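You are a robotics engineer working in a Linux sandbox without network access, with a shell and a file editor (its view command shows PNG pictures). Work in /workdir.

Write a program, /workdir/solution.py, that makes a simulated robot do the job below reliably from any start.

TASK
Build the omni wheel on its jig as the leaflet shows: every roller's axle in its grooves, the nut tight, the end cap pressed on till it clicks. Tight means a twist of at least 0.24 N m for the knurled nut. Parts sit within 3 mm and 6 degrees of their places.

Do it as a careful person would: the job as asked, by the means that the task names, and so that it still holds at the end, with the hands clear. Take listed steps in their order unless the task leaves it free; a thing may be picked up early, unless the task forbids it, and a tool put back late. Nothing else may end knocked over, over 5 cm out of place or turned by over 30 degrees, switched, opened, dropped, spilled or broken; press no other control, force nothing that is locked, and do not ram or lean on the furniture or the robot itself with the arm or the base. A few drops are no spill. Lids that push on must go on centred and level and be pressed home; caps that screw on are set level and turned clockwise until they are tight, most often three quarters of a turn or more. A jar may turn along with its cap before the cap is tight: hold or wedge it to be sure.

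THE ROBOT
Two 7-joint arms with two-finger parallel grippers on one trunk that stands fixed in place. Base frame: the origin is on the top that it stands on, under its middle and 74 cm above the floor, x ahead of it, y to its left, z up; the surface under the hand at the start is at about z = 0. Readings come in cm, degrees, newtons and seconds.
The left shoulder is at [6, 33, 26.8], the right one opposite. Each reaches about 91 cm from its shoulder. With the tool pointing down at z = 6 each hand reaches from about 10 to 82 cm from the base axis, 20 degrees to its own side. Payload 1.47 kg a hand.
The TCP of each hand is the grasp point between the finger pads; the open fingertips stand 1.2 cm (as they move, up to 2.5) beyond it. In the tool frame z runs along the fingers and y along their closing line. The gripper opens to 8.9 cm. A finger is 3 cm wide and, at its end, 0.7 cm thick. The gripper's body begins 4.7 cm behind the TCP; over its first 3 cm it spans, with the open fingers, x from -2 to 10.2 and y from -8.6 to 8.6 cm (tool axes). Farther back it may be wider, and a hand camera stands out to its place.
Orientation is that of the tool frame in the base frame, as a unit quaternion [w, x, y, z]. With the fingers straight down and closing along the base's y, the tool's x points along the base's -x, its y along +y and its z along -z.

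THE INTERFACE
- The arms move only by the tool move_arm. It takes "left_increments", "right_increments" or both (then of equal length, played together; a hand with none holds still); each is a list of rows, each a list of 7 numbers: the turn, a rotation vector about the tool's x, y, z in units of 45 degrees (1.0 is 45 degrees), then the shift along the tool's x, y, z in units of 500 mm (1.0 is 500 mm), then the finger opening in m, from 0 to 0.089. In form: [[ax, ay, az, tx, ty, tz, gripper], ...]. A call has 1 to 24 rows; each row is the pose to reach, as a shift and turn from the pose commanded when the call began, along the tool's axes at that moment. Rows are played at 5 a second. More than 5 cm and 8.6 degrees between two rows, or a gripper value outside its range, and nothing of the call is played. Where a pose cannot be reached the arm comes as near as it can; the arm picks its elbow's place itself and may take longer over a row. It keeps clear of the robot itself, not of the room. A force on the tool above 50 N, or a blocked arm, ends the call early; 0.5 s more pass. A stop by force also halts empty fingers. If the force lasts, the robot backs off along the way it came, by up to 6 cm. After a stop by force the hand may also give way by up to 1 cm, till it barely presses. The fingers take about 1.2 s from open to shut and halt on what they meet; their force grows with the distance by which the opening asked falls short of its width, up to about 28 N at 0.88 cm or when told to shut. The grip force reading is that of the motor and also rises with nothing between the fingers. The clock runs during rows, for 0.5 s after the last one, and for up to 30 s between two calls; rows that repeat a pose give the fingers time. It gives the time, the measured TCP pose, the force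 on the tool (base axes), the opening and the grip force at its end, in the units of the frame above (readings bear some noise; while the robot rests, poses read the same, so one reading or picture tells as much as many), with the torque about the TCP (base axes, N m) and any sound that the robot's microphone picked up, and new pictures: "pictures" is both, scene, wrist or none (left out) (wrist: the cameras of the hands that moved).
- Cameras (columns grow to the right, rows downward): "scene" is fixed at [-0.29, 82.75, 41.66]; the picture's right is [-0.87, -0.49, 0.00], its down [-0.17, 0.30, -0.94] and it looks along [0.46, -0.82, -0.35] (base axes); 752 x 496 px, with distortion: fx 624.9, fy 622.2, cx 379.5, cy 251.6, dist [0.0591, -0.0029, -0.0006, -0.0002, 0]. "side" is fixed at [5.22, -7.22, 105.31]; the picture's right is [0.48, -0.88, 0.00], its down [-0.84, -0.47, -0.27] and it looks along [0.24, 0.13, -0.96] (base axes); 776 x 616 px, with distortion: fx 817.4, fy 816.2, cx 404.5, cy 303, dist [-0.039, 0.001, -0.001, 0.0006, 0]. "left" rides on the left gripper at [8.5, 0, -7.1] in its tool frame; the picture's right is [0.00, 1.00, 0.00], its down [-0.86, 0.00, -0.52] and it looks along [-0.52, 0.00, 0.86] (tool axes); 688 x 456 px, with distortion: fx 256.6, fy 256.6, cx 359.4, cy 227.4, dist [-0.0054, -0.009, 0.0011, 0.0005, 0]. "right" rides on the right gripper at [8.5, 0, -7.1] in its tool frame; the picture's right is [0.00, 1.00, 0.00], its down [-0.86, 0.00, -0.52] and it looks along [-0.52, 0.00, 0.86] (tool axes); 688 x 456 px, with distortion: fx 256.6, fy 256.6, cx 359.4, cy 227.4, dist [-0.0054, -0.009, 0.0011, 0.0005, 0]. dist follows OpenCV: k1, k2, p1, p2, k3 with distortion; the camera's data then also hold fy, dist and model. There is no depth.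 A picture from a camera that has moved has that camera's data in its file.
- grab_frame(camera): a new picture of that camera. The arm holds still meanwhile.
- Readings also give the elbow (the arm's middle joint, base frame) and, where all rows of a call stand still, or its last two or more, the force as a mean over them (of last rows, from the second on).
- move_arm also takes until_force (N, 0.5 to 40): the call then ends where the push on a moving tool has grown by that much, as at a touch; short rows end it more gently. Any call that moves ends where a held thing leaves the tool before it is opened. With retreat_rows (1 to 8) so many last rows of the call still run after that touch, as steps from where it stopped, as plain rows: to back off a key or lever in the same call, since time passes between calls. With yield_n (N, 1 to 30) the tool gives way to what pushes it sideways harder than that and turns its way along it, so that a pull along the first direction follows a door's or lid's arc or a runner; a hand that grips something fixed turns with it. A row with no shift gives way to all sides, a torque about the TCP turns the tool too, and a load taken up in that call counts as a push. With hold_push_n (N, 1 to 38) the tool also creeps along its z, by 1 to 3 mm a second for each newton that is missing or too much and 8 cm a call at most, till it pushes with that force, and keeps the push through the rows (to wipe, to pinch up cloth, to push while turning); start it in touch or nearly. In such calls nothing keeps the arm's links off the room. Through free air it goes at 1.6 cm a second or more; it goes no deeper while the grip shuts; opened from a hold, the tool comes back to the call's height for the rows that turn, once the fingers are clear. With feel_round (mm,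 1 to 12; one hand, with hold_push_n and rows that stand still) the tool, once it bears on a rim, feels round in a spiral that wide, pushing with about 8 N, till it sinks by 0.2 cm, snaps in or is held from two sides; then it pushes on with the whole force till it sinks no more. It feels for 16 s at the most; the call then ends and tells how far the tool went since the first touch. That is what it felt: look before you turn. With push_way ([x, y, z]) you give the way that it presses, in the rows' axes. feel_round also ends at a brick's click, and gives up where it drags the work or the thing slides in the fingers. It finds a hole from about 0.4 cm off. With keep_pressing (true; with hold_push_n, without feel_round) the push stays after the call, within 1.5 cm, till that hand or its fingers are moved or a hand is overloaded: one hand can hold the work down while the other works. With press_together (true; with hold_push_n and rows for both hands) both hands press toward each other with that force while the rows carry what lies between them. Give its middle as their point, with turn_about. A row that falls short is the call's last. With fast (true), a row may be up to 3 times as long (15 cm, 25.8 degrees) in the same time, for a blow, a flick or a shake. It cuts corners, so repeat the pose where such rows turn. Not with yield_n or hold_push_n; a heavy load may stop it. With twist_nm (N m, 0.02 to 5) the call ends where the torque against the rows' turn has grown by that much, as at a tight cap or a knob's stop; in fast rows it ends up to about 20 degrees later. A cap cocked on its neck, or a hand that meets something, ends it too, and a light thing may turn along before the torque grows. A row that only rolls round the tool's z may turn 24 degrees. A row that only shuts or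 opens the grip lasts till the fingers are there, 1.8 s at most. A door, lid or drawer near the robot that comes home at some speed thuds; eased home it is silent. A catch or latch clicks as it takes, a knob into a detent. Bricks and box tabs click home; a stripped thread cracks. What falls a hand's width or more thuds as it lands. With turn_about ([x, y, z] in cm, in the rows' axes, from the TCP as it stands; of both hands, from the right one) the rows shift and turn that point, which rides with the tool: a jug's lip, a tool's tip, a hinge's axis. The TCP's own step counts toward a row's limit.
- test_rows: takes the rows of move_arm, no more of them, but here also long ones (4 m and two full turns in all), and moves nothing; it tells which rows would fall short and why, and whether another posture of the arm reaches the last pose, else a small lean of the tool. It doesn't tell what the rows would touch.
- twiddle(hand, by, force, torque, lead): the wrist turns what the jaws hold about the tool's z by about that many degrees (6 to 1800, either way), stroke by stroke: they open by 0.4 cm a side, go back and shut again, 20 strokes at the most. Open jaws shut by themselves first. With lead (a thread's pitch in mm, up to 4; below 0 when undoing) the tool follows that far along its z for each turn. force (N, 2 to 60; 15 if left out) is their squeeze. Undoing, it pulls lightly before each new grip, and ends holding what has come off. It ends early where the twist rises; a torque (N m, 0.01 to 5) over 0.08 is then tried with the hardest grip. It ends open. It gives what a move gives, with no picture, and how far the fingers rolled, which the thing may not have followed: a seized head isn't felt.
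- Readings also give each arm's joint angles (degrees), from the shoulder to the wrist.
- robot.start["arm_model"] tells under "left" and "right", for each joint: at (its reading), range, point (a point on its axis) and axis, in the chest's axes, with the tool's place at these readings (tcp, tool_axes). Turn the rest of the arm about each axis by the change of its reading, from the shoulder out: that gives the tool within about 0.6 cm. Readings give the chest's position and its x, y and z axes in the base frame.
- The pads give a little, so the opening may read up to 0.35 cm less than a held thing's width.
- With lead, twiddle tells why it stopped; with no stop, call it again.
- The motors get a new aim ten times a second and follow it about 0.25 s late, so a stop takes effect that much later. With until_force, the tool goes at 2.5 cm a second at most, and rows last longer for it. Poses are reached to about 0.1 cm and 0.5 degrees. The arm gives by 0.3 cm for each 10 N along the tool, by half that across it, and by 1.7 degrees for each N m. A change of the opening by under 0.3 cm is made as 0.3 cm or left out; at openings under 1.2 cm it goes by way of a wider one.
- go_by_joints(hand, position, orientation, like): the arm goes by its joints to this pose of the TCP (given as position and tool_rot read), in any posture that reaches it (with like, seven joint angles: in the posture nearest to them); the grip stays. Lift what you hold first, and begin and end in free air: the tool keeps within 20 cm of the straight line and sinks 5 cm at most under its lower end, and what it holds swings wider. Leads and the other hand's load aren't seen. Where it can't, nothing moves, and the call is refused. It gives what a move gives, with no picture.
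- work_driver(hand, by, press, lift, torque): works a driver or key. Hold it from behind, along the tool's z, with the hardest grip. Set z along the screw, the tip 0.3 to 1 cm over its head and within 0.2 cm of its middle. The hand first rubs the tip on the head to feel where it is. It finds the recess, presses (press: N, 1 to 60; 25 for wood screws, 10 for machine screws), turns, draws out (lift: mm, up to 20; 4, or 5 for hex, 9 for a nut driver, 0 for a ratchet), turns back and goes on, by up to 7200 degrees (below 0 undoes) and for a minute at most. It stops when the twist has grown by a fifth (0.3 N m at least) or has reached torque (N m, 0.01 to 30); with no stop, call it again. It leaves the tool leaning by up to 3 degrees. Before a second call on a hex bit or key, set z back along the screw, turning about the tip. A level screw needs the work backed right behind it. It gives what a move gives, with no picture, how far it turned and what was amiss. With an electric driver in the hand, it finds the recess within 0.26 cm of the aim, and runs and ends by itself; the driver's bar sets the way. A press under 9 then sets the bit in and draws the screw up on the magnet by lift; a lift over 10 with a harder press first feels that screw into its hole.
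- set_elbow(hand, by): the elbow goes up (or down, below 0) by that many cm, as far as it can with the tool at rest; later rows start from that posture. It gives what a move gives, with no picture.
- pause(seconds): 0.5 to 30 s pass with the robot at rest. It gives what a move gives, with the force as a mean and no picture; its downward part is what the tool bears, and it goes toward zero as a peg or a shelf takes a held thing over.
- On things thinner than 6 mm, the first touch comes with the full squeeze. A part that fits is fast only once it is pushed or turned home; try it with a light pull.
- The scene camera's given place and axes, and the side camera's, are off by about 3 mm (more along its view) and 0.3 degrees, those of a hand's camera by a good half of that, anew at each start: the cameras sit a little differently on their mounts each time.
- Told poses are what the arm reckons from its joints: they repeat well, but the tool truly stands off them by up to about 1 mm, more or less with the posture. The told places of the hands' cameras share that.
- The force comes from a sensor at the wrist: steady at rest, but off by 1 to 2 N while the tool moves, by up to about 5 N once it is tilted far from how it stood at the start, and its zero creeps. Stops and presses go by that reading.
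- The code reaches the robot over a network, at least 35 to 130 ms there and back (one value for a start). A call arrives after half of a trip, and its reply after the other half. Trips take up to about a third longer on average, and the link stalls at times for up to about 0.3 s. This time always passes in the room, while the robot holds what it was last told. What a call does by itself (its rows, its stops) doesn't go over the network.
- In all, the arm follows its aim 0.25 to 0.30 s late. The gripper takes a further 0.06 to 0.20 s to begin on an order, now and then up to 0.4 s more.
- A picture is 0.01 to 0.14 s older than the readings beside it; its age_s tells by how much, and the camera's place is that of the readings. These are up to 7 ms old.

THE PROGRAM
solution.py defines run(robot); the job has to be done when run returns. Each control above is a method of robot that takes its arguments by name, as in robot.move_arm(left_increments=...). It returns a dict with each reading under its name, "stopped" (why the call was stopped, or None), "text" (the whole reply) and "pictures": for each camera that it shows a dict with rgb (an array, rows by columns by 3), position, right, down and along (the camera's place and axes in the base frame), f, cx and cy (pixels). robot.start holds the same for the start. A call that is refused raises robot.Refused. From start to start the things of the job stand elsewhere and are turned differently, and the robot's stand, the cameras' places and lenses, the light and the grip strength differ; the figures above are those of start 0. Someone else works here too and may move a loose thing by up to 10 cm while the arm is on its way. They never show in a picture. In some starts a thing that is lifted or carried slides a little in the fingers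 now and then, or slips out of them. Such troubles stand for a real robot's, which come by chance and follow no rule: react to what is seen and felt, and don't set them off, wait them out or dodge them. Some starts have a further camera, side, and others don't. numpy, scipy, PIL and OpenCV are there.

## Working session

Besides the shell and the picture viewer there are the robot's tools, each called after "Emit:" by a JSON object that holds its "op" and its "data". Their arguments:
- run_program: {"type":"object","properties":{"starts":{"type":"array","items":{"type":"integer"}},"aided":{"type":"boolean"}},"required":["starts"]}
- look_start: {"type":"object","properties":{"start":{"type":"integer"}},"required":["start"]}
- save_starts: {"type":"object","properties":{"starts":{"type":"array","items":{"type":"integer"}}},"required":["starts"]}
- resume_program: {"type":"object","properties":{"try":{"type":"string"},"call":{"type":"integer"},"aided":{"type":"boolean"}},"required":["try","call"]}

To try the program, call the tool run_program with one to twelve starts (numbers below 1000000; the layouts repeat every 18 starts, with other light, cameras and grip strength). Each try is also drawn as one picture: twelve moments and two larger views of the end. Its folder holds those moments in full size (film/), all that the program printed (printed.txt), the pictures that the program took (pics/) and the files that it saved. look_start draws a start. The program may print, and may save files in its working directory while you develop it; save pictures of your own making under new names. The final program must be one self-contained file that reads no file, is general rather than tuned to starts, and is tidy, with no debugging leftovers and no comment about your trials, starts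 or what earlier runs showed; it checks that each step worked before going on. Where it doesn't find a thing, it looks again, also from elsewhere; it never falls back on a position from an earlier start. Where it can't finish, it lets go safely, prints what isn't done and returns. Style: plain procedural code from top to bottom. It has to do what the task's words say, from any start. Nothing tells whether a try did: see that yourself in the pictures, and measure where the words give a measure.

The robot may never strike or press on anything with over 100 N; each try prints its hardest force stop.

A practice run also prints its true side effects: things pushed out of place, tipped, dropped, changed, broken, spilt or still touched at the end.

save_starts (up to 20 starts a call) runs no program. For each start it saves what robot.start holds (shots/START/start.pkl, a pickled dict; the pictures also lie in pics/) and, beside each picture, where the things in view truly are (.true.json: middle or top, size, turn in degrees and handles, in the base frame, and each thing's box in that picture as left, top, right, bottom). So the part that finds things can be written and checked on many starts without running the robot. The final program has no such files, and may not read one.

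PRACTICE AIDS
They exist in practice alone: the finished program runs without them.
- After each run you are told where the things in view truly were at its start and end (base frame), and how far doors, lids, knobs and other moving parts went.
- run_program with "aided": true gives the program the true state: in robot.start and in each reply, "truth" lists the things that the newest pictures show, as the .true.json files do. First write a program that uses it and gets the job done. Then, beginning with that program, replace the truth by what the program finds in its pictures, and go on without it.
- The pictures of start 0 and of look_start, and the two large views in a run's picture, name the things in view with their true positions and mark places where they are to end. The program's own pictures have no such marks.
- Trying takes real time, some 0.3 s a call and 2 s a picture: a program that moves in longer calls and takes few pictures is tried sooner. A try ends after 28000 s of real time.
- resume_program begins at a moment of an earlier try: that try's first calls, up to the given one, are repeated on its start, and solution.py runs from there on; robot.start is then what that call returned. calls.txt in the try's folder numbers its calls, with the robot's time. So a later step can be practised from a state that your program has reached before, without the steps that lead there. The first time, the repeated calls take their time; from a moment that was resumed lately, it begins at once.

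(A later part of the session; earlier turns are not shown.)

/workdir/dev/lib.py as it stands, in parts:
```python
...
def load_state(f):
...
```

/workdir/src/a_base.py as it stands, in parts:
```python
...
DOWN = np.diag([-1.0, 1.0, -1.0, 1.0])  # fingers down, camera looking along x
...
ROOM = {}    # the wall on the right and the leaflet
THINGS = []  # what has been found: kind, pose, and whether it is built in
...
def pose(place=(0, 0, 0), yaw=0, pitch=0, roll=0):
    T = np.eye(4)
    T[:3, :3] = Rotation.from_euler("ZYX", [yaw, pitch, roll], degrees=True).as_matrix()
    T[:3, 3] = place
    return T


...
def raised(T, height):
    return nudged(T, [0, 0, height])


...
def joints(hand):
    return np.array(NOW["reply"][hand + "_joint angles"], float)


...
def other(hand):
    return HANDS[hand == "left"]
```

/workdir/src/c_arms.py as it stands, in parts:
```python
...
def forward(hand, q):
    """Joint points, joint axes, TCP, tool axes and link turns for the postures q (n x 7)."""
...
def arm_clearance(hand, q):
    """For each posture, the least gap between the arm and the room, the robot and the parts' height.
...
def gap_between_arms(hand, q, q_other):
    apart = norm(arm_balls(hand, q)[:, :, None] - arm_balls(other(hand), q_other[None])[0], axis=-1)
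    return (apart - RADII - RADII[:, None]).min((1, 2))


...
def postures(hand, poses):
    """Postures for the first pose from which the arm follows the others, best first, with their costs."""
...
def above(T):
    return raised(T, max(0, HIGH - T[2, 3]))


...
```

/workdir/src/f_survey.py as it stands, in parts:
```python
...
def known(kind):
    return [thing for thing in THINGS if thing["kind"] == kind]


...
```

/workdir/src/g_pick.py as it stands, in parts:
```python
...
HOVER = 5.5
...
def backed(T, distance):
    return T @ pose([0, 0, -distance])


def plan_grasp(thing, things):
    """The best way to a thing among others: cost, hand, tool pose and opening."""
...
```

```bash
cd /workdir && ls runs | tail -4 && grep -v -e detect -e "stopped=stopped in row" -e calibrate runs/010_start13/log.txt | cut -c1-200 | tail -60
```

```text
009_start0
010_start0
010_start13
010_start8
[48 t90 r120] in the way? cap (9.36 -2.94 -0.00 y-0.0 t0.0) 99 99
[48 t90 r120] plan roller (16.04 2.13 1.20 y1.6 t7.3) cost 9 right (array([ -0.2,  -0. ,   1.8, -23. ,  -0.3, 178.5]), 4.35)
[55 t125 r140] pick (16.04 2.13 1.20 y1.6 t7.3) -> (16.00 2.19 1.52 y1.7 t5.3) merit 0.72 | true-est [-0.   -0.09 -0.12] dyaw -0.7 tilt 5
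[61 t132 r145] gripped F [-0.6, 0.1, -0.2] M [-0.02, -0.08, -0.01] w 2.81 24.3 [-0.04 -0.07 -0.05  0.27 -0.12 -0.3 ]
[63 t135 r148]   turns [(1000, 2.0), (1000, 2.0)]
[63 t135 r148]   turns [(1000, 2.0), (1000, 2.0)]
[63 t135 r148]   turns [(1000, 2.0), (1000, 2.0)]
[63 t135 r148]   turns [(1000, 2.0), (1000, 2.0)]
[63 t135 r148]   turns [(1000, 2.0), (1000, 2.0)]
[63 t135 r148]   turns [(1000, 2.0), (1000, 2.0)]
[63 t135 r148]   turns [(1000, 2.0), (1000, 2.0)]
[63 t135 r148]   turns [(1000, 2.0), (1000, 2.0)]
[63 t135 r148]   turns [(1000, 2.0), (1000, 2.0)]
[63 t135 r149]   turns [(1000, 2.0), (1000, 2.0)]
[63 t135 r149]   turns [(17, 2.0), (20, 2.0)]
[66 t140 r155]   grip [-0.04 -0.01  0.05  0.   -0.51  0.12] merit 0.73 | true-est [ 0.06  0.01 -0.11] dyaw 0.1 tilt 0
[68 t145 r159]   set down [ 0.02 -0.03  0.04  0.23  0.17 -0.12] F [-0.4, 0.2, 0.1] M [-0.03, -0.06, 0.0] w 2.81
[71 t148 r162] checkpoint aside
[71 t148 r162] in the way? roller (19.24 -12.14 1.20 y2.6 t-2.0) 16.201955745693468 0.0
[71 t148 r169] in the way? roller (21.56 13.01 1.84 y2.4 t-2.8) 10.43046569101362 0.0
[71 t148 r170] in the way? roller (12.18 7.27 1.23 y169.5 t-2.9) 0.0 0.0
[71 t148 r171] in the way? cap (9.36 -2.94 -0.00 y-0.0 t0.0) 99 99
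[71 t148 r171] checkpoint step1
[71 t148 r171] plan hub (36.71 -0.72 -0.00 y24.4 t0.0) cost 8 right (array([  0. ,   0. ,   5.3,   0. ,   0. , 180. ]), 3.77)
[78 t166 r184] pick (36.71 -0.72 -0.00 y24.4 t0.0) -> (36.68 -0.74 -0.00 y31.7 t0.0) merit 0.59 | true-est [-0.08  0.04 -0.03] dyaw -3.7 tilt 0
[84 t174 r190] gripped F [-0.4, 0.6, -0.1] M [0.03, -0.08, 0.01] w 2.21 22.3 [-0.04 -0.05 -0.    0.27 -0.52 -0.37]
[86 t177 r192]   turns [(2, 1.77), (2, 1.77), (3, 1.77), (3, 1.77)]
[86 t177 r192] insert hub 0 cost 2 gap 1.77
[89 t183 r197]   grip [-0.01  0.01 -0.13 -0.63 -0.15  0.23] merit 0.59 | true-est [ 0.07 -0.05 -0.12] dyaw 0.2 tilt 1
[89 t183 r197]   wheel [-0.04  0.04  0.02  0.    0.   -0.25] [0.74]
[92 t185 r200]   grip [ 0.05 -0.02 -0.06  0.05  0.68 -0.69] merit 0.66 | true-est [ 0.04 -0.05 -0.21] dyaw -0.5 tilt 1
[92 t185 r200]   wheel [-0.    0.02  0.03  0.    0.   -0.06] [0.85]
[96 t188 r204]   miss [ 0.   -0.03  0.02  0.2   0.01 -0.04]
[97 t193 r207]   lowered to 0.23 True F [-0.7, -0.5, 0.1] M [0.05, -0.1, 0.01] w 2.21
[98 t195 r210]   push to 0.22 F [-2.0, -2.7, 4.7] M [0.02, -0.08, 0.02] w 2.21
[104 t201 r217]   placed [-0.09 -0.04  0.04 -0.35  0.29 -1.17] merit 0.63 | true-est [-0.   -0.03 -0.07] dyaw 0.4 tilt 0
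[104 t201 r217] checkpoint step2
[104 t201 r217] plan inner spider (5.92 -16.64 -0.00 y46.0 t0.0) cost 10 left (array([  0. ,  -0. ,   2.8,  -0. ,   0. , -90. ]), 6.44)
[106 t207 r221] travel: making room left ('right', True) [  43.7  -51.7  -31.7  133.1  -24.3   93.6 -159. ]
[107 t210 r222] travel: making room left ('left', False) [  43.7  -51.7  -31.7  133.2  -24.3   93.6 -159. ]
[107 t210 r223] checkpoint step2
[107 t210 r223] plan inner spider (5.92 -16.64 -0.00 y46.0 t0.0) cost 13 left (array([ 0. , -0. ,  2.8,  0. ,  0. ,  0. ]), 6.44)
[107 t210 r223] travel: making room left ('right', True) [  43.7  -51.7  -31.7  133.2  -24.3   93.6 -159. ]
[107 t210 r223] travel: making room left ('left', False) [  43.7  -51.7  -31.7  133.2  -24.3   93.6 -159. ]
[107 t210 r223] checkpoint step2
[107 t210 r223] plan inner spider (5.92 -16.64 -0.00 y46.0 t0.0) cost 14 left (array([ 0. , -0. ,  2.8,  0. , -0. , 90. ]), 6.44)
[107 t210 r224] travel: making room left ('right', True) [  43.7  -51.7  -31.7  133.2  -24.3   93.6 -159. ]
[107 t210 r224] travel: making room left ('left', False) [  43.7  -51.7  -31.7  133.2  -24.3   93.6 -159. ]
[107 t210 r224] checkpoint step2
[107 t210 r224] plan inner spider (5.92 -16.64 -0.00 y46.0 t0.0) cost 15 left (array([  0. ,  -0. ,   2.8,   0. ,  -0. , 180. ]), 6.44)
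[107 t210 r224] travel: making room left ('right', True) [  43.7  -51.7  -31.7  133.2  -24.3   93.6 -159. ]
[107 t210 r224] travel: making room left ('left', False) [  43.7  -51.7  -31.7  133.2  -24.3   93.6 -159. ]
[107 t210 r224] checkpoint step2
[107 t210 r224] plan inner spider (5.92 -16.64 -0.00 y46.0 t0.0) cost 1000 None None
[107 t210 r224] checkpoint step2
[107 t210 r224] plan inner spider (5.92 -16.64 -0.00 y46.0 t0.0) cost 1000 None None
[107 t210 r224] checkpoint step2
[107 t210 r224] plan inner spider (5.92 -16.64 -0.00 y46.0 t0.0) cost 1000 None None
[107 t210 r224] checkpoint step2
[107 t210 r224] plan inner spider (5.92 -16.64 -0.00 y46.0 t0.0) cost 1000 None None
```

```bash
cd /workdir && grep -v -e detect -e "stopped=stopped in row" -e calibrate -e checkpoint -e "  wheel" -e "  spider" -e "  miss" -e "  grip" runs/010_start8/log.txt | cut -c1-190 | tail -90
```

```text
[219 t402 r432]   turns [(1000, 2.0), (1000, 2.0)]
[219 t402 r433]   turns [(1000, 2.0), (1000, 2.0)]
[219 t402 r433]   turns [(1000, 2.0), (1000, 2.0)]
[219 t402 r433]   turns [(1000, 2.0), (1000, 2.0)]
[219 t402 r435] plan roller (21.93 -0.02 1.26 y12.3 t-0.5) cost 1000 None None
[219 t402 r438] plan roller (30.10 2.86 1.75 y81.1 t3.9) cost 1000 None None
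[219 t402 r439] plan roller (9.34 -5.41 1.23 y59.5 t-2.1) cost 1000 None None
[219 t402 r439] plan roller (10.43 -0.55 1.26 y53.5 t1.8) cost 1000 None None
[219 t402 r440] plan roller (8.67 9.82 1.47 y64.1 t-4.6) cost 6 right (array([  0.1,   0.1,   1.8,   6.5,  12.8, 179.4]), 4.35)
[221 t413 r448]       move_arm stopped=None | heard: thud
[225 t416 r451] pick (8.67 9.82 1.47 y64.1 t-4.6) -> (8.47 9.69 1.13 y64.1 t-2.1) merit 0.00 | true-est [ 4.63 -5.09  0.27] dyaw -31.1 tilt 122
[225 t416 r451] LOST roller (8.47 9.69 1.13 y64.1 t-2.1)
[234 t429 r464] plan roller (21.93 -0.02 1.26 y12.3 t-0.5) cost 1000 None None
[234 t429 r468] plan roller (30.10 2.86 1.75 y81.1 t3.9) cost 1000 None None
[234 t429 r469] plan roller (9.34 -5.41 1.23 y59.5 t-2.1) cost 1000 None None
[234 t429 r470] plan roller (10.43 -0.55 1.26 y53.5 t1.8) cost 1000 None None
[234 t429 r471] plan roller (13.03 4.54 1.22 y24.8 t7.4) cost 41 right (array([  0.2,   0.1,   1.8,   0.7,  -0.8, 180. ]), 4.35)
[234 t429 r471] plan roller (30.62 17.62 1.82 y0.8 t1.6) cost 9 right (array([-0.1, -0. ,  1.8,  0. ,  0. ,  0. ]), 4.35)
[240 t445 r481] pick (30.62 17.62 1.82 y0.8 t1.6) -> (30.64 17.53 1.94 y0.6 t-0.7) merit 0.61 | true-est [-0.04  0.07  0.06] dyaw 0.4 tilt 0
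[246 t453 r486] gripped F [-0.3, 0.2, -0.4] M [0.0, -0.02, -0.01] w 2.76 27.7 [ 0.03  0.04 -0.06 -0.32  0.28  0.12]
[248 t456 r489]   turns [(1012, 0.16), (1012, 0.16), (1005, 0.42), (1005, 0.42)]
[248 t456 r489] insert roller 2 cost 1005 gap 0.42
[248 t456 r489]   turns [(1000, 2.0), (1000, 2.0)]
[248 t456 r489]   turns [(1000, 2.0), (1000, 2.0)]
[248 t456 r490]   turns [(1000, 2.0), (1000, 2.0)]
[248 t456 r490]   turns [(1000, 2.0), (1000, 2.0)]
[248 t456 r490]   turns [(1000, 2.0), (1000, 2.0)]
[248 t456 r490]   turns [(1000, 2.0), (1000, 2.0)]
[248 t456 r490]   turns [(1000, 2.0), (1000, 2.0)]
[248 t456 r490]   turns [(1000, 2.0), (1000, 2.0)]
[248 t456 r490]   turns [(1000, 2.0), (1000, 2.0)]
[248 t456 r490]   turns [(1000, 2.0), (1000, 2.0)]
[248 t456 r490]   turns [(1000, 2.0), (1000, 2.0)]
[248 t456 r491]   turns [(1000, 2.0), (1000, 2.0)]
[248 t456 r491]   turns [(1000, 2.0), (1000, 2.0)]
[248 t456 r491]   turns [(1000, 2.0), (1000, 2.0)]
[248 t456 r491]   turns [(1000, 2.0), (1000, 2.0)]
[248 t456 r491]   turns [(1000, 2.0), (1000, 2.0)]
[248 t456 r491]   turns [(1000, 2.0), (1000, 2.0)]
[248 t456 r491]   turns [(1000, 2.0), (1000, 2.0)]
[248 t456 r491]   turns [(1000, 2.0), (1000, 2.0)]
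[248 t456 r491]   turns [(1000, 2.0), (1000, 2.0)]
[248 t456 r493] plan roller (21.93 -0.02 1.26 y12.3 t-0.5) cost 1000 None None
[248 t456 r497] plan roller (30.10 2.86 1.75 y81.1 t3.9) cost 1000 None None
[248 t456 r497] plan roller (9.34 -5.41 1.23 y59.5 t-2.1) cost 1000 None None
[248 t456 r498] plan roller (10.43 -0.55 1.26 y53.5 t1.8) cost 1000 None None
[248 t456 r499] plan roller (13.03 4.54 1.22 y24.8 t7.4) cost 41 right (array([  0.2,   0.1,   1.8,   0.7,  -0.8, 180. ]), 4.35)
[248 t456 r500] plan roller (30.64 17.53 1.94 y0.6 t-0.7) cost 7 right (array([0. , 0. , 1.8, 0. , 0. , 0. ]), 4.35)
[250 t470 r511]       move_arm stopped=None | heard: thud
[254 t473 r515] pick (30.64 17.53 1.94 y0.6 t-0.7) -> (30.60 17.58 2.20 y-0.6 t-2.6) merit 0.29 | true-est [ 0.   -0.38  0.2 ] dyaw 0.6 tilt 43
[254 t473 r515] LOST roller (30.60 17.58 2.20 y-0.6 t-2.6)
[262 t484 r528] plan roller (21.93 -0.02 1.26 y12.3 t-0.5) cost 1000 None None
[262 t484 r532] plan roller (30.10 2.86 1.75 y81.1 t3.9) cost 1000 None None
[262 t484 r532] plan roller (9.34 -5.41 1.23 y59.5 t-2.1) cost 1000 None None
[262 t484 r533] plan roller (10.43 -0.55 1.26 y53.5 t1.8) cost 1000 None None
[262 t484 r534] plan roller (13.03 4.54 1.22 y24.8 t7.4) cost 42 right (array([  0.2,   0.1,   1.8,   0.7,  -0.8, 180. ]), 4.35)
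[262 t484 r535] plan roller (30.59 17.18 2.16 y0.5 t2.4) cost 11 right (array([-0.1, -0. ,  1.8,  0. ,  0. ,  0. ]), 4.35)
[269 t502 r549] pick (30.59 17.18 2.16 y0.5 t2.4) -> (30.67 17.12 2.30 y0.3 t0.2) merit 0.62 | true-est [-0.07  0.08  0.1 ] dyaw -0.3 tilt 43
[275 t510 r557] gripped F [-0.3, 0.0, -0.3] M [-0.01, -0.02, 0.02] w 2.76 27.4 [-0.07  0.04  0.02  0.13 -0.1  -0.04]
[277 t513 r561]   turns [(1012, 0.16), (1012, 0.16), (1005, 0.42), (1005, 0.42)]
[277 t513 r561] insert roller 2 cost 1005 gap 0.42
[277 t513 r562]   turns [(1000, 2.0), (1000, 2.0)]
[277 t513 r562]   turns [(1000, 2.0), (1000, 2.0)]
[277 t513 r562]   turns [(1000, 2.0), (1000, 2.0)]
[277 t513 r562]   turns [(1000, 2.0), (1000, 2.0)]
[277 t513 r562]   turns [(1000, 2.0), (1000, 2.0)]
[277 t513 r562]   turns [(1000, 2.0), (1000, 2.0)]
[277 t513 r562]   turns [(1000, 2.0), (1000, 2.0)]
[277 t513 r562]   turns [(1000, 2.0), (1000, 2.0)]
[277 t513 r563]   turns [(1000, 2.0), (1000, 2.0)]
[277 t513 r563]   turns [(1000, 2.0), (1000, 2.0)]
[277 t513 r563]   turns [(1000, 2.0), (1000, 2.0)]
[277 t513 r563]   turns [(1000, 2.0), (1000, 2.0)]
[277 t513 r563]   turns [(1000, 2.0), (1000, 2.0)]
[277 t513 r563]   turns [(1000, 2.0), (1000, 2.0)]
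[277 t513 r563]   turns [(1000, 2.0), (1000, 2.0)]
[277 t513 r563]   turns [(1000, 2.0), (1000, 2.0)]
[277 t513 r563]   turns [(1000, 2.0), (1000, 2.0)]
[277 t513 r564]   turns [(1000, 2.0), (1000, 2.0)]
[277 t513 r564]   turns [(1000, 2.0), (1000, 2.0)]
[277 t513 r564]   turns [(1000, 2.0), (1000, 2.0)]
[277 t513 r566] plan roller (21.93 -0.02 1.26 y12.3 t-0.5) cost 1000 None None
[277 t513 r569] plan roller (30.10 2.86 1.75 y81.1 t3.9) cost 1000 None None
[277 t513 r570] plan roller (9.34 -5.41 1.23 y59.5 t-2.1) cost 1000 None None
[277 t513 r570] plan roller (10.43 -0.55 1.26 y53.5 t1.8) cost 1000 None None
[277 t513 r571] plan roller (13.03 4.54 1.22 y24.8 t7.4) cost 41 right (array([  0.2,   0.1,   1.8,   0.7,  -0.8, 180. ]), 4.35)
[277 t513 r572] plan roller (30.67 17.12 2.30 y0.3 t0.2) cost 7 right (array([-0. ,  0. ,  1.8,  0. ,  0. ,  0. ]), 4.35)
[279 t526 r584]       move_arm stopped=None | heard: thud
[283 t529 r588] pick (30.67 17.12 2.30 y0.3 t0.2) -> (30.68 17.14 2.16 y0.5 t3.4) merit 0.27 | true-est [ 0.02  0.36 -0.16] dyaw -0.5 tilt 21
[283 t529 r588] LOST roller (30.68 17.14 2.16 y0.5 t3.4)
```

```bash
cd /workdir && grep -v -e detect -e "stopped=stopped in row" -e calibrate -e checkpoint -e "  wheel" -e "  spider" -e "  miss" -e "  grip" -e "turns .(1000" runs/010_start8/log.txt | cut -c1-170 | head -48; ls runs/010_start8/c*.pkl | tr '\n' ' '; cat > dev/t4.py <<'EOF'
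from lib import *
load_state(sorted(glob.glob('/workdir/runs/010_start8/c*.pkl'))[0])
print(ROOM)
for hand in ['right']:
    print('     ',' '.join('%4d'%y for y in range(-50,41,5)))
    for x in range(50,0,-5):
        row=[]
        for y in range(-50,41,5):
            c=min(postures(hand,[above(T),raised(T,6),T])[1].min(initial=1000) for T in [pose([x,y,3],yaw)@DOWN for yaw in (0,90)])
            row.append('%4d'%c if c<1000 else '   .')
        print('%5d'%x,' '.join(row))
EOF
cd dev; python3 t4.py
```

```text
[47 t93 r113] [('jig', '(24.06 -9.53 -0.00 y0.1 t0.0)'), ('tray', '(19.51 10.98 0.00 y90.1 t0.0)'), ('tray', '(30.72 10.66 -0.00 y90.8 t0.0)'), ('inner spider', '(19.56 -
[47 t93 r113] in the way? inner spider (19.56 -25.06 -0.00 y45.1 t0.0) 0.0 0.0
[47 t93 r114] in the way? roller (38.22 -14.44 1.40 y11.9 t-2.2) 2.6834011163014404 0.0
[47 t93 r120] in the way? roller (21.93 -0.02 1.26 y12.3 t-0.5) 99 99
[47 t93 r121] in the way? roller (10.43 -0.55 1.26 y53.5 t1.8) 99 99
[47 t93 r122] in the way? roller (9.34 -5.41 1.23 y59.5 t-2.1) 99 99
[47 t93 r129] in the way? roller (30.10 2.86 1.75 y81.1 t3.9) 99 99
[47 t93 r130] in the way? nut (33.60 -6.91 -0.00 y-8.8 t0.0) 1.6498895223950933 0.0
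[47 t93 r130] in the way? cap (40.00 -9.35 -0.00 y0.0 t0.0) 0.0 0.0
[47 t93 r131] plan hub (38.49 -0.48 -0.00 y1.1 t0.0) cost 7 right (array([ -0. ,   0. ,   5.3,   0. ,  -0. , -90. ]), 3.77)
[54 t130 r150] pick (38.49 -0.48 -0.00 y1.1 t0.0) -> (38.46 -0.51 0.00 y-2.1 t0.0) merit 0.67 | true-est [-0.06  0.01 -0.03] dyaw 3.1 tilt 0
[58 t137 r155] gripped F [0.2, 0.2, 0.1] M [0.03, -0.01, 0.0] w 2.20 24.7 [ 0.04 -0.06 -0.08 -0.    0.    0.16]
[60 t140 r158]   turns [(2, 1.76), (4, 1.76), (5, 1.76), (4, 1.76)]
[60 t140 r158] insert hub 0 cost 2 gap 1.76
[71 t156 r175]   lowered to 0.14 True F [-0.1, -0.1, 0.1] M [0.03, -0.01, -0.01] w 2.20
[77 t162 r180]   placed [ 0.04 -0.04  0.01 -0.01  0.05 -0.99] merit 0.67 | true-est [-0.08  0.03 -0.04] dyaw 0.2 tilt 0
[77 t162 r181] plan inner spider (19.56 -25.06 -0.00 y45.1 t0.0) cost 13 left (array([ -0. ,   0. ,   2.8,  -0. ,   0. , 180. ]), 6.44)
[82 t171 r188] pick (19.56 -25.06 -0.00 y45.1 t0.0) -> (19.58 -25.01 -0.00 y45.0 t0.0) merit 0.84 | true-est [-0.08  0.01 -0.02] dyaw -0.0 tilt 0
[88 t179 r193] gripped F [0.2, -0.2, 0.5] M [0.07, 0.06, 0.01] w 4.80 27.8 [ 0.06 -0.09  0.09 -0.15  0.06 -0.01]
[90 t182 r195]   turns [(33, -0.05), (32, -0.05), (36, -0.05), (34, -0.05)]
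[90 t182 r195] insert inner spider 0 cost 32 gap -0.05
[101 t196 r213]   lowered to 3.33 False F [0.9, -0.2, -0.5] M [0.02, 0.15, 0.02] w 4.80
[102 t199 r215]   lowered to 1.24 False F [0.8, -0.4, -0.3] M [0.05, 0.11, 0.01] w 4.80
[103 t203 r218]   lowered to -0.11 False F [0.6, -0.4, -0.2] M [0.05, 0.09, 0.01] w 4.80
[109 t208 r224]   placed [ 0.    0.04 -0.03  0.05  0.15  0.06] merit 0.83 | true-est [-0.09  0.    0.02] dyaw -0.4 tilt 0
[109 t208 r225] plan roller (21.93 -0.02 1.26 y12.3 t-0.5) cost 1000 None None
[109 t208 r229] plan roller (30.10 2.86 1.75 y81.1 t3.9) cost 1000 None None
[109 t208 r229] plan roller (38.22 -14.44 1.40 y11.9 t-2.2) cost 8 right (array([0.1, 0. , 1.8, 0. , 0. , 0. ]), 4.35)
[117 t224 r242] pick (38.22 -14.44 1.40 y11.9 t-2.2) -> (38.23 -14.40 1.41 y12.0 t-0.4) merit 0.73 | true-est [-0.03  0.   -0.01] dyaw 0.0 tilt 0
[123 t232 r247] gripped F [0.0, -0.1, -0.1] M [0.01, 0.02, 0.0] w 2.76 27.5 [ 0.02 -0.1  -0.02  0.11  0.08 -0.14]
[125 t235 r251]   turns [(18, 0.16), (15, 0.16), (11, 0.42), (8, 0.42)]
[125 t235 r251] insert roller 0 cost 8 gap 0.42
[136 t252 r273]   lowered to -0.16 False F [-0.3, -1.2, 2.1] M [0.24, -0.02, 0.0] w 2.76
[142 t258 r280]   placed [-0.1  -0.04  0.09  0.   -0.57 -0.05] merit 0.72 | true-est [0.04 0.   0.01] dyaw -0.3 tilt 22
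[142 t258 r281] plan roller (21.93 -0.02 1.26 y12.3 t-0.5) cost 1000 None None
[142 t258 r284] plan roller (30.10 2.86 1.75 y81.1 t3.9) cost 1000 None None
[142 t258 r285] plan roller (9.34 -5.41 1.23 y59.5 t-2.1) cost 1000 None None
[142 t258 r285] plan roller (10.43 -0.55 1.26 y53.5 t1.8) cost 1000 None None
[142 t258 r286] plan roller (7.01 -10.76 1.27 y157.3 t-1.7) cost 26 left (array([-0. ,  0. ,  1.8,  0. ,  0. ,  0. ]), 3.55)
[150 t276 r303] pick (7.01 -10.76 1.27 y157.3 t-1.7) -> (7.03 -10.76 1.38 y157.1 t-0.2) merit 0.75 | true-est [-0.03  0.06  0.02] dyaw -0.1 tilt 0
[155 t283 r308] gripped F [0.4, 0.0, 1.0] M [0.06, 0.05, 0.0] w 2.76 28.0 [-0.02  0.01  0.01 -0.12 -0.01 -0.07]
[157 t286 r310]   turns [(26, 0.16), (15, 0.16), (11, 0.42), (8, 0.42)]
[157 t286 r310] insert roller 1 cost 8 gap 0.42
[168 t304 r330]   lowered to -0.04 True F [0.6, -0.3, 1.3] M [0.08, 0.15, 0.05] w 2.76
[174 t310 r336]   placed [-0.08  0.07  0.09  0.    0.39 -0.53] merit 0.67 | true-est [-0.11  0.03 -0.04] dyaw 0.1 tilt 30
[174 t310 r338] plan roller (21.93 -0.02 1.26 y12.3 t-0.5) cost 1000 None None
[174 t310 r342] plan roller (30.10 2.86 1.75 y81.1 t3.9) cost 1000 None None
[174 t310 r343] plan roller (9.34 -5.41 1.23 y59.5 t-2.1) cost 1000 None None
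runs/010_start8/c047.pkl runs/010_start8/c077.pkl runs/010_start8/c109.pkl runs/010_start8/c142.pkl runs/010_start8/c174.pkl runs/010_start8/c190.pkl runs/010_start8/c205.pkl runs/010_start8/c219.pkl runs/010_start8/c234.pkl runs/010_start8/c248.pkl runs/010_start8/c262.pkl runs/010_start8/c277.pkl {'wall': np.float64(-69.2), 'leaflet': array([[  1. ,   0. ,   0. ,  43.4],
       [  0. ,   1. ,   0. , -15.2],
       [  0. ,   0. ,   1. ,   0. ],
       [  0. ,   0. ,   0. ,   1. ]])}
       -50  -45  -40  -35  -30  -25  -20  -15  -10   -5    0    5   10   15   20   25   30   35   40
   50    4    5    7   26    .    .    .    .    .    .    .   20    8    4    5    .    .    .    .
   45    4    4    3    7    7    7    6    6    6    6    6    7    4    4    4    6    .    .    .
   40    3    3    3    3    3    3    3    3    3    3    3    3    3    4    4    5    .    .    .
   35    3    3    5    6    6    4    2    2    2    2    2    3    3    3    4    4    5    .    .
   30    5   10   13   16   18   15   10    3    2    2    2    2    3    3    3    4    5    .    .
   25   13   21    .    .    .    .   27   11    3    2    2    2    2    3    3    4    8    .    .
   20    .    .    .    .    .    .    .   21   10    2    2    2    2    3    3    8   27   33    .
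   15    .    .    .    .    .    .    .    .   15    4    6    2    2    3    3   41    .    .    .
   10    .    .    .    .    .    .    .    .   19    6   15    2    2    3   25    .    .    .    .
    5    .    .    .    .    .    .    .    .   19   16   41   20    3    3   34    .    .    .    .
```

```bash
cd /workdir && grep -v -e detect -e "stopped=stopped in row" -e calibrate -e checkpoint -e "  wheel" -e "  spider" -e "  miss" -e "  grip " -e "turns" -e gripped -e "in the way" runs/010_start0/log.txt | cut -c1-150 | sed -e 's/array//' | awk 'NR>1' | cut -d' ' -f1,4- | head -120
```

```text
[47 plan roller (31.77 12.89 1.38 y8.1 t-0.0) cost 50 right (([ -0.1,   0.4,   1.8, -11.9,  -1.7,   0. ]), 3.55)
[47 plan roller (20.82 3.62 1.35 y160.2 t0.6) cost 9 right (([  0. ,  -0. ,   1.8,   1.8,  -0.6, 180. ]), 4.35)
[54 pick (20.82 3.62 1.35 y160.2 t0.6) -> (20.75 3.66 1.37 y159.5 t0.2) merit 0.67 | true-est [-0.05 -0.06  0.03] dyaw 0.5 tilt 0
[67   set down [ 0.03  0.06 -0.05  0.12  0.24  0.02] F [0.0, -0.3, 0.4] M [0.02, 0.01, 0.01] w 2.76
[70 plan roller (31.77 12.89 1.38 y8.1 t-0.0) cost 50 left (([ -0.1,   0.4,   1.8, -11.9,  -1.7,   0. ]), 3.55)
[78 pick (31.77 12.89 1.38 y8.1 t-0.0) -> (31.81 12.94 1.35 y7.7 t-1.8) merit 0.56 | true-est [-0.01 -0.04  0.05] dyaw 0.3 tilt 0
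[91   set down [ 0.05 -0.06  0.02 -0.   -0.03 -0.05] F [-0.5, 0.2, 0.5] M [-0.03, -0.01, 0.0] w 2.73
[94 plan hub (40.30 10.98 0.00 y-16.4 t0.0) cost 10 left (([ 0. ,  0. ,  5.3,  0. ,  0. , 90. ]), 3.77)
[101 pick (40.30 10.98 0.00 y-16.4 t0.0) -> (40.33 11.03 0.00 y-17.2 t0.0) merit 0.59 | true-est [-0.03 -0.03 -0.03] dyaw -0.8 tilt 0
[109 insert hub 0 cost 1 gap 1.77
[118   set down [-0.07 -0.01  2.76  0.24  0.39  0.74] F [-0.3, -0.1, 0.3] M [0.03, -0.01, 0.0] w 2.21
[121 plan hub (41.50 12.00 0.00 y0.0 t0.0) cost 6 left (([ 0. ,  0. ,  5.3,  0. ,  0. , 90. ]), 3.77)
[128 pick (41.50 12.00 0.00 y0.0 t0.0) -> (41.57 12.02 0.00 y-3.5 t0.0) merit 0.61 | true-est [-0.07 -0.12 -0.03] dyaw 2.5 tilt 0
[136 insert hub 0 cost 1 gap 1.76
[147   lowered to 0.10 True F [-0.1, 0.1, -0.1] M [-0.01, -0.04, 0.0] w 2.21
[153   placed [ 0.03  0.13 -0.07 -0.07 -0.01 -1.29] merit 0.62 | true-est [-0.02 -0.09  0.04] dyaw 1.9 tilt 0
[153 plan inner spider (15.78 -6.83 0.00 y75.7 t0.0) cost 7 left (([ 0. , -0. ,  2.8,  0. ,  0. ,  0. ]), 6.44)
[157 pick (15.78 -6.83 0.00 y75.7 t0.0) -> (15.81 -6.83 0.00 y75.8 t0.0) merit 0.80 | true-est [-0.01  0.03 -0.03] dyaw 0.2 tilt 0
[162 plan inner spider (15.81 -6.83 0.00 y75.8 t0.0) cost 7 left (([ 0. ,  0. ,  2.8,  0. ,  0. , 90. ]), 6.44)
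[166 pick (15.81 -6.83 0.00 y75.8 t0.0) -> (15.74 -6.89 0.00 y75.0 t0.0) merit 0.01 | true-est [-8.64 -2.81 -0.03] dyaw 1.0 tilt 0
[166 LOST inner spider (15.74 -6.89 0.00 y75.0 t0.0)
[174 plan inner spider (7.12 -9.71 0.00 y76.2 t0.0) cost 16 left (([ 0. , -0. ,  2.8,  0. ,  0. ,  0. ]), 6.44)
[175 travel: making room left ('right', True) [  43.5  -51.4  -31.5  133.1  -24.2   93.5 -158.9]
[176 travel: making room left ('left', False) [  43.5  -51.4  -31.5  133.1  -24.2   93.5 -158.9]
[176 plan inner spider (7.12 -9.71 0.00 y76.2 t0.0) cost 51 left (([  0. ,  -0. ,   2.8,   0. ,  -0. , 180. ]), 6.44)
[179 pick (7.12 -9.71 0.00 y76.2 t0.0) -> (7.12 -9.80 -0.00 y76.3 t0.0) merit 0.77 | true-est [-0.02  0.1  -0.02] dyaw -0.3 tilt 0
[187 insert inner spider 0 cost 32 gap -0.05
[198   lowered to 3.37 False F [0.1, 0.2, -0.9] M [-0.03, -0.01, 0.0] w 4.81
[199   lowered to 1.18 False F [-0.1, 0.1, -0.8] M [-0.01, -0.02, 0.0] w 4.81
[200   lowered to -0.06 False F [-0.1, 0.3, -0.8] M [-0.04, -0.01, 0.0] w 4.81
[206   placed [ 0.    0.05 -0.03 -0.06  0.24 -0.28] merit 0.76 | true-est [-0.01 -0.03  0.03] dyaw 0.2 tilt 0
[206 plan roller (22.84 18.21 1.29 y113.5 t13.5) cost 37 left (([  0.2,  -0.4,   1.8,  15.6, -39.1, 175. ]), 3.55)
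[206 plan roller (16.00 12.00 1.39 y0.0 t0.0) cost 10 left (([  0. ,  -0.4,   1.8,   0. , -37.4, 176.1]), 4.35)
[213 pick (16.00 12.00 1.39 y0.0 t0.0) -> (15.99 12.21 1.29 y0.2 t5.8) merit 0.65 | true-est [ 0.01 -0.01  0.11] dyaw 0.8 tilt 5
[221 insert roller 0 cost 16 gap 0.42
[232   lowered to -0.10 False F [-0.3, -0.1, 1.2] M [0.06, -0.02, 0.03] w 2.73
[238   placed [ 0.14 -0.06  0.08 -0.   -0.77  0.35] merit 0.64 | true-est [ 0.01 -0.04  0.07] dyaw -0.2 tilt 41
[238 plan roller (22.84 18.21 1.29 y113.5 t13.5) cost 37 left (([ 0.2, -0.4,  1.8,  0. ,  0. ,  0. ]), 3.55)
[238 plan roller (45.39 1.16 1.28 y92.2 t2.1) cost 10 left (([ 0. , -0.1,  1.8,  0. ,  0. ,  0. ]), 4.35)
[245 pick (45.39 1.16 1.28 y92.2 t2.1) -> (45.37 1.27 1.26 y90.2 t-1.2) merit 0.75 | true-est [-0.07 -0.17  0.14] dyaw 0.8 tilt 0
[253 insert roller 1 cost 12 gap 0.42
[264   lowered to -0.06 False F [-0.5, -0.1, 2.0] M [0.09, 0.05, 0.08] w 2.76
[270   placed [-0.05 -0.    0.08  0.    0.59 -0.89] merit 0.68 | true-est [ 0.04 -0.02  0.09] dyaw 0.4 tilt 28
[270 plan roller (22.84 18.21 1.29 y113.5 t13.5) cost 37 left (([ 0.2, -0.4,  1.8,  0. ,  0. ,  0. ]), 3.55)
[270 plan roller (35.17 23.31 1.96 y-3.2 t3.3) cost 17 left (([ -0.1,   0. ,   1.8, -10.2,   0.3, 179.7]), 3.55)
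[277 pick (35.17 23.31 1.96 y-3.2 t3.3) -> (35.19 23.32 1.83 y-3.1 t0.8) merit 0.76 | true-est [ 0.01 -0.02  0.17] dyaw 0.1 tilt 0
[285 insert roller 2 cost 9 gap 0.42
[296   lowered to -0.06 False F [-0.6, 0.7, 2.0] M [-0.03, 0.03, -0.01] w 2.76
[302   placed [ 0.12 -0.05  0.09 -0.   -0.51 -0.82] merit 0.68 | true-est [-0.09  0.01  0.04] dyaw 0.3 tilt 28
[302 plan roller (22.84 18.21 1.29 y113.5 t13.5) cost 38 left (([ 0.2, -0.4,  1.8,  0. ,  0. ,  0. ]), 3.55)
[302 plan roller (28.00 -15.00 1.39 y180.0 t0.0) cost 8 left (([0. , 0. , 1.8, 0. , 0. , 0. ]), 4.35)
[309 pick (28.00 -15.00 1.39 y180.0 t0.0) -> (27.93 -14.99 1.38 y-180.0 t-4.9) merit 0.58 | true-est [-0.13 -0.01  0.02] dyaw -0.0 tilt 5
[317 insert roller 3 cost 8 gap 0.42
[328   lowered to -0.07 False F [0.9, 1.3, 2.1] M [-0.04, -0.07, 0.03] w 2.76
[334   placed [-0.15 -0.06  0.06 -0.   -0.07  0.92] merit 0.70 | true-est [-0.04 -0.05  0.09] dyaw -0.3 tilt 16
[334 plan middle spider (40.57 -10.87 -0.00 y0.4 t0.0) cost 8 left (([  -0. ,    0. ,    3.9,    0. ,   -0. , -135. ]), 6.44)
[338 pick (40.57 -10.87 -0.00 y0.4 t0.0) -> (40.60 -10.86 0.00 y0.6 t0.0) merit 0.78 | true-est [-0.1  -0.04  0.04] dyaw -0.6 tilt 0
[346 insert middle spider 0 cost 2 gap 1.17
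[357   lowered to 3.06 False F [0.0, 0.0, -1.3] M [-0.01, -0.01, -0.01] w 4.81
[358   lowered to 1.14 False F [0.0, -0.1, -1.3] M [0.01, 0.0, 0.0] w 4.81
[359   lowered to 0.37 True F [-0.2, 0.0, 0.7] M [0.04, -0.06, -0.01] w 4.81
[360   push to 0.37 F [-1.8, 1.7, 5.4] M [0.09, -0.04, 0.02] w 4.81
[361   lowered to 0.37 True F [-0.4, 0.2, 0.8] M [0.06, -0.05, 0.01] w 4.81
[362   wiggle to 0.37 F [-0.8, 0.4, 3.5] M [0.0, -0.09, -0.02] w 4.81
[363   lowered to 0.38 True F [-0.5, 0.5, 1.3] M [-0.01, -0.07, 0.0] w 4.81
[364   feel to 0.40 F [0.5, -1.2, 0.1] M [0.0, -0.03, 0.0] w 4.81
[365   lowered to 0.40 True F [0.2, -0.5, 0.5] M [0.04, 0.0, 0.0] w 4.81
[366   push to 0.39 F [-1.3, 0.6, 4.8] M [0.17, 0.01, 0.03] w 4.81
[367   lowered to 0.39 True F [-0.2, -0.4, 0.7] M [0.04, 0.01, 0.01] w 4.81
[368   wiggle to 0.39 F [0.3, -1.1, 2.7] M [0.04, -0.06, -0.02] w 4.81
[369   lowered to 0.39 True F [0.1, -1.0, 0.8] M [0.01, -0.06, -0.01] w 4.81
[370       move_arm stopped=None | the left tool went since the first touch: [-0.05, -0.16, -0.01]
[370   feel to 0.40 F [-0.7, 0.2, 7.5] M [0.12, 0.03, 0.05] w 4.81
[371   lowered to 0.40 True F [0.5, -0.4, 0.8] M [0.04, 0.0, 0.01] w 4.81
[372 insert middle spider 0 cost 0 gap 1.13
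[383   lowered to 3.62 True F [-0.9, 0.5, 0.4] M [-0.02, 0.02, 0.01] w 4.81
[384   push to 3.32 F [-0.3, 0.2, -1.2] M [-0.03, -0.05, 0.0] w 4.81
[385   lowered to 1.23 False F [-0.1, 0.1, -1.4] M [-0.02, -0.01, 0.01] w 4.81
[386   lowered to 0.03 True F [-0.1, 0.3, 0.3] M [-0.09, 0.02, 0.0] w 4.81
[392   placed [-0.    0.03  0.   -0.02  0.03 -0.43] merit 0.78 | true-est [-0.05  0.02  0.01] dyaw -0.6 tilt 0
[392 plan roller (22.84 18.21 1.29 y113.5 t13.5) cost 37 left (([  0.2,  -0.4,   1.8,  15.6, -39.1, 175. ]), 3.55)
[392 plan roller (35.39 27.89 1.83 y-3.5 t3.8) cost 12 left (([ -0.1,   0. ,   1.8, -11.9,   0.4, 179.6]), 4.35)
[399 pick (35.39 27.89 1.83 y-3.5 t3.8) -> (35.43 27.94 1.87 y-3.0 t0.9) merit 0.74 | true-est [ 0.07 -0.04  0.13] dyaw -0.0 tilt 3
[407 insert roller 4 cost 24 gap 0.04
[418   lowered to -0.10 False F [-0.9, 0.6, 2.6] M [0.03, 0.02, -0.02] w 2.76
[424   placed [ 0.07  0.02 -0.04  0.   -2.22  0.73] merit 0.66 | true-est [-0.07 -0.05  0.08] dyaw -1.4 tilt 11
[424 plan roller (22.84 18.21 1.29 y113.5 t13.5) cost 39 left (([  0.2,  -0.4,   1.8,  15.6, -39.1, 175. ]), 3.55)
[424 plan roller (5.85 13.65 1.43 y105.0 t-2.9) cost 14 right (([-0. ,  0.1,  1.8,  0. ,  0. ,  0. ]), 4.35)
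[426 travel: making room right ('left', True) [-35.1 -46.8   5.1  91.5  23.   98.2 160.6]
[427 travel: making room right ('right', False) [-35.1 -46.8   5.1  91.5  23.   98.2 160.6]
[428 plan roller (22.84 18.21 1.29 y113.5 t13.5) cost 38 left (([  0.2,  -0.4,   1.8,  15.6, -39.1, 175. ]), 3.55)
[428 plan roller (5.85 13.65 1.43 y105.0 t-2.9) cost 15 right (([ 0.4,  0.2,  1.8, -3.1, 11.6, -0.6]), 4.35)
[428 travel: making room right ('left', True) [-34.6 -45.7  22.1 134.5  15.8  89.2 161.1]
[428 travel: making room right ('right', False) [-34.6 -45.7  22.1 134.5  15.8  89.2 161.1]
[428 plan roller (22.84 18.21 1.29 y113.5 t13.5) cost 38 left (([  0.2,  -0.4,   1.8,  15.6, -39.1, 175. ]), 3.55)
[428 plan roller (5.85 13.65 1.43 y105.0 t-2.9) cost 21 right (([ -0.4,  -0. ,   1.8, -20.1,   3.9, 178.8]), 4.35)
[428 travel: making room right ('left', True) [-34.6 -45.7  22.1 134.5  15.8  89.2 161.1]
[428 travel: making room right ('right', False) [-34.6 -45.7  22.1 134.5  15.8  89.2 161.1]
[428 plan roller (22.84 18.21 1.29 y113.5 t13.5) cost 38 left (([  0.2,  -0.4,   1.8,  15.6, -39.1, 175. ]), 3.55)
[428 plan roller (5.85 13.65 1.43 y105.0 t-2.9) cost 25 right (([ -0. ,   0.1,   1.8,  -2. ,   8.8, 179.8]), 4.35)
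[428 travel: making room right ('left', True) [-34.6 -45.7  22.1 134.5  15.8  89.2 161.1]
[428 travel: making room right ('right', False) [-34.6 -45.7  22.1 134.5  15.8  89.2 161.1]
[428 plan roller (22.84 18.21 1.29 y113.5 t13.5) cost 38 left (([  0.2,  -0.4,   1.8,  15.6, -39.1, 175. ]), 3.55)
[428 plan roller (5.85 13.65 1.43 y105.0 t-2.9) cost 28 right (([ -0.4,  -0. ,   1.8,   3.1, -11.6,   0.6]), 4.35)
[428 travel: making room right ('left', True) [-34.6 -45.7  22.1 134.5  15.8  89.2 161.1]
[428 travel: making room right ('right', False) [-34.6 -45.7  22.1 134.5  15.8  89.2 161.1]
[428 plan roller (22.84 18.21 1.29 y113.5 t13.5) cost 38 left (([  0.2,  -0.4,   1.8,  15.6, -39.1, 175. ]), 3.55)
[428 plan roller (5.85 13.65 1.43 y105.0 t-2.9) cost 47 right (([  0.4,   0.2,   1.8,  16.2,  13.6, 178.7]), 4.35)
[428 plan roller (24.76 35.61 1.84 y-4.3 t-0.8) cost 24 right (([ -0. ,  -0.4,   1.8,   1. , -18.9, 179. ]), 4.35)
[431       move_arm stopped=None | right hand out of reach, approached as far as the arm can: row 3 (row 3: the arm would meet the other ar
[434 pick (24.76 35.61 1.84 y-4.3 t-0.8) -> (24.82 35.69 1.83 y-4.9 t0.0) merit 0.77 | true-est [-0.02 -0.09  0.17] dyaw -0.1 tilt 0
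[442 insert roller 5 cost 23 gap 0.05
[453   lowered to 0.79 True F [-0.6, -0.9, 0.9] M [-0.01, -0.06, 0.01] w 2.73
[454   push to 0.03 F [-2.0, -0.2, 3.7] M [0.1, -0.09, -0.01] w 2.73
[460   placed [ 0.22 -0.    0.   -0.   -0.4  -0.81] merit 0.70 | true-est [-0.04 -0.01  0.02] dyaw -1.2 tilt 26
[460 plan roller (22.84 18.21 1.29 y113.5 t13.5) cost 36 right (([  0.2,  -0.4,   1.8,  15.6, -39.1, 175. ]), 3.55)
[460 plan roller (5.85 13.65 1.43 y105.0 t-2.9) cost 42 right (([  0.4,   0.2,   1.8,  16.2,  13.6, 178.7]), 4.35)
[467 pick (22.84 18.21 1.29 y113.5 t13.5) -> (22.89 18.23 1.51 y114.2 t12.6) merit 0.73 | true-est [-0.09 -0.03 -0.01] dyaw -5.2 tilt 28
[475 insert roller 6 cost 23 gap 0.04
[486   lowered to 0.02 False F [-0.8, -0.5, 2.3] M [-0.03, -0.08, 0.01] w 2.76
```

```bash
cd /workdir && awk -F'[][ ]' '($2>=107 && $2<=119) || ($2>=344 && $2<=358) || ($2>=372 && $2<=384) || ($2==431) || ($2>=157 && $2<=162)' runs/010_start0/log.txt | cut -c1-330 | cut -d' ' -f1,4-
```

```text
[107 gripped F [0.0, 0.1, 0.2] M [-0.04, -0.01, 0.01] w 2.21 25.0 [-0.03 -0.01  0.01  0.16 -0.02 -0.03]
[109   turns [(1, 1.77), (3, 1.77), (4, 1.77), (2, 1.77)]
[109 insert hub 0 cost 1 gap 1.77
[112   grip [ 0.01  0.07 -0.05 -0.39 -2.56 -0.46] merit 0.29 | true-est [ 0.01  0.36 -2.53] dyaw -0.4 tilt 0
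[112   wheel [-0.05 -0.02  0.    0.    0.    0.22] [0.65]
[113   turns [(1, 2.0), (2, 2.0), (4, 2.0), (3, 2.0)]
[116   grip [-0.01  0.08 -0.09 -0.53 -0.84 -1.43] merit 0.38 | true-est [-0.01  0.21 -2.6 ] dyaw -1.7 tilt 3
[117       move_arm stopped=stopped in row 3 (left hand): the force on the tool changed by as much as was asked; the commanded pose now lies on the row's line, as far along as the tool got | stopped in row 3 (left hand): the force on the tool changed by as much as was asked; the commanded pose now lies on the row's li
[118       move_arm stopped=stopped in row 3 (left hand): the force on the tool changed by as much as was asked; the commanded pose now lies on the row's line, as far along as the tool got | stopped in row 3 (left hand): the force on the tool changed by as much as was asked; the commanded pose now lies on the row's li
[118   set down [-0.07 -0.01  2.76  0.24  0.39  0.74] F [-0.3, -0.1, 0.3] M [0.03, -0.01, 0.0] w 2.21
[157 pick (15.78 -6.83 0.00 y75.7 t0.0) -> (15.81 -6.83 0.00 y75.8 t0.0) merit 0.80 | true-est [-0.01  0.03 -0.03] dyaw 0.2 tilt 0
[159       move_arm stopped=stopped in row 9 (left hand): the force on the tool changed by as much as was asked; the commanded pose now lies on the row's line, as far along as the tool got | stopped in row 9 (left hand): the force on the tool changed by as much as was asked; the commanded pose now lies on the row's li
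[159 gripped F [0.3, 0.0, 0.8] M [0.01, 0.03, 0.0] w 6.45 0.1 [-0.   -0.07  0.84  0.02  0.16 -0.39]
[162 checkpoint step2
[162 plan inner spider (15.81 -6.83 0.00 y75.8 t0.0) cost 7 left (array([ 0. ,  0. ,  2.8,  0. ,  0. , 90. ]), 6.44)
[344 gripped F [0.5, -0.4, 0.6] M [-0.09, 0.04, 0.03] w 4.81 27.9 [-0.02  0.01 -0.07 -0.11 -0.04 -0.37]
[346   turns [(9, 1.11), (5, 1.17), (3, 1.11), (2, 1.17)]
[346 insert middle spider 0 cost 2 gap 1.17
[349   grip [-0.02  0.02 -0.08 -0.13  0.15 -0.07] merit 0.80 | true-est [-0.05  0.05 -0.01] dyaw 0.4 tilt 0
[349   wheel [-0.06  0.06  0.01 -0.    0.   -0.08] [0.46, 0.27, 0.47]
[352   grip [-0.   -0.    0.    0.05 -0.02 -0.01] merit 0.78 | true-est [-0.03  0.02  0.01] dyaw 0.3 tilt 0
[352   wheel [-0.03 -0.03 -0.03 -0.    0.    0.22] [0.72, 0.12, 0.5]
[356   miss [-0.02  0.02 -0.06  0.2  -0.13  0.24]
[357   lowered to 3.06 False F [0.0, 0.0, -1.3] M [-0.01, -0.01, -0.01] w 4.81
[358   lowered to 1.14 False F [0.0, -0.1, -1.3] M [0.01, 0.0, 0.0] w 4.81
[372   turns [(8, 1.13), (3, 1.13), (2, 1.09), (0, 1.13)]
[372 insert middle spider 0 cost 0 gap 1.13
[375   grip [ 0.   -0.    0.35 -0.03 -0.   -0.01] merit 0.81 | true-est [-0.04  0.04 -0.05] dyaw -0.5 tilt 0
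[375   wheel [ 0.03  0.02  0.01 -0.    0.    0.01] [0.46, 0.09, 0.27]
[378   grip [-0.   -0.    0.   -0.    0.01  0.  ] merit 0.81 | true-est [-0.04  0.03 -0.04] dyaw -0.0 tilt 0
[378   wheel [-0.01 -0.01 -0.02 -0.   -0.    0.08] [0.52, 0.08, 0.35]
[382   miss [-0.03 -0.   -0.03  0.07 -0.04 -0.14]
[383       move_arm stopped=stopped in row 8 (left hand): the force on the tool changed by as much as was asked; the commanded pose now lies on the row's line, as far along as the tool got | stopped in row 8 (left hand): the force on the tool changed by as much as was asked; the commanded pose now lies on the row's li
[383   lowered to 3.62 True F [-0.9, 0.5, 0.4] M [-0.02, 0.02, 0.01] w 4.81
[384   push to 3.32 F [-0.3, 0.2, -1.2] M [-0.03, -0.05, 0.0] w 4.81
[431       move_arm stopped=None | right hand out of reach, approached as far as the arm can: row 3 (row 3: the arm would meet the other arm; short by 1.5 cm and 0.0 degrees)
```

```bash
cd /workdir && cat > dev/t5.py <<'EOF'
from lib import *
import lib
def why(hand, poses):
    start = joints(hand)
    Q,C=postures(hand, poses)
    print(hand,'start',start,'other',joints(other(hand)),len(Q))
    for q,c in list(zip(Q,C))[:6]:
        way = start + np.linspace(0, 1, 21)[:, None] * (q - start)
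        a=arm_clearance(hand, way); b=gap_between_arms(hand, way, joints(other(hand)))
        print('  ',q.round(0),'c%.0f'%c,'room min %.1f@%d end %.1f'%(a.min(),a.argmin(),a[-1]),'arms min %.1f@%d end %.1f'%(b.min(),b.argmin(),b[-1]),'h %.1f'%forward(hand, way)[2][:, 2].min())
for f,kind,xy in (('010_start0/c428.pkl','roller',(5.85,13.65)),('010_start13/c107.pkl','inner spider',(5.9,-16.6))):
    load_state(f)
    t=min(known(kind),key=lambda t:norm(t['pose'][:2,3]-xy)); t['failed']=[]
    c,hand,T,o=plan_grasp(t,THINGS)
    why(hand,[above(backed(T,HOVER)),backed(T,HOVER),T])
EOF
cd dev; python3 t5.py; grep -h -o "REFUSED.*" ../runs/010_*/log.txt | sort | uniq -c | cut -c1-250
```

```text
plan roller (5.85 13.65 1.43 y105.0 t-2.9) cost 14 right (array([-0. ,  0.1,  1.8,  0. ,  0. ,  0. ]), 4.35)
right start [-34.6 -45.7  22.1 134.5  15.8  89.2 161.1] other [-33.9 -46.9   5.   92.   22.3  97.4 160.9] 12
   [ 94.   4.  -3. 117.  -0.  62. 166.] c8 room min 6.8@9 end 8.0 arms min -1.0@20 end -1.0 h 20.0
   [ 92.   4.  -1. 117.  -1.  62. 166.] c8 room min 7.0@9 end 8.0 arms min -1.0@20 end -1.0 h 20.0
   [106.   4. -15. 117.   1.  62. 165.] c8 room min 5.8@9 end 8.0 arms min -1.0@20 end -1.0 h 20.0
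   [115.   4. -25. 117.   1.  62. 164.] c8 room min 5.1@9 end 8.0 arms min -1.0@20 end -1.0 h 20.0
   [115.   4. -25. 117.   1.  62. 164.] c8 room min 5.0@9 end 8.0 arms min -1.0@20 end -1.0 h 20.0
   [ 84.   4.   7. 117.  -1.  62. 166.] c12 room min 7.6@9 end 8.0 arms min -1.0@20 end -1.0 h 20.0
plan inner spider (5.92 -16.64 -0.00 y46.0 t0.0) cost 10 left (array([  0. ,  -0. ,   2.8,  -0. ,   0. , -90. ]), 6.44)
left start [  43.7  -51.7  -31.7  133.2  -24.3   93.6 -159. ] other [-34.  -47.    5.3  91.9  22.2  97.4 161.2] 20
   [  89.    7.    1.  114.   -0.   60. -134.] c4 room min 6.1@20 end 6.1 arms min -2.0@20 end -2.0 h 20.0
   [  94.    7.   -4.  114.    0.   60. -134.] c4 room min 6.1@20 end 6.1 arms min -2.0@20 end -2.0 h 20.0
   [ 101.    7.  -12.  114.    2.   60. -135.] c5 room min 6.1@20 end 6.1 arms min -2.0@20 end -2.0 h 20.0
   [  78.    7.   13.  114.   -2.   60. -133.] c5 room min 6.1@20 end 6.1 arms min -2.0@20 end -2.0 h 20.0
   [  72.    7.   19.  114.   -3.   60. -132.] c5 room min 6.1@20 end 6.1 arms min -2.0@20 end -2.0 h 20.0
   [ 110.    7.  -21.  114.    3.   60. -136.] c5 room min 6.1@20 end 6.1 arms min -2.0@20 end -2.0 h 20.0
```

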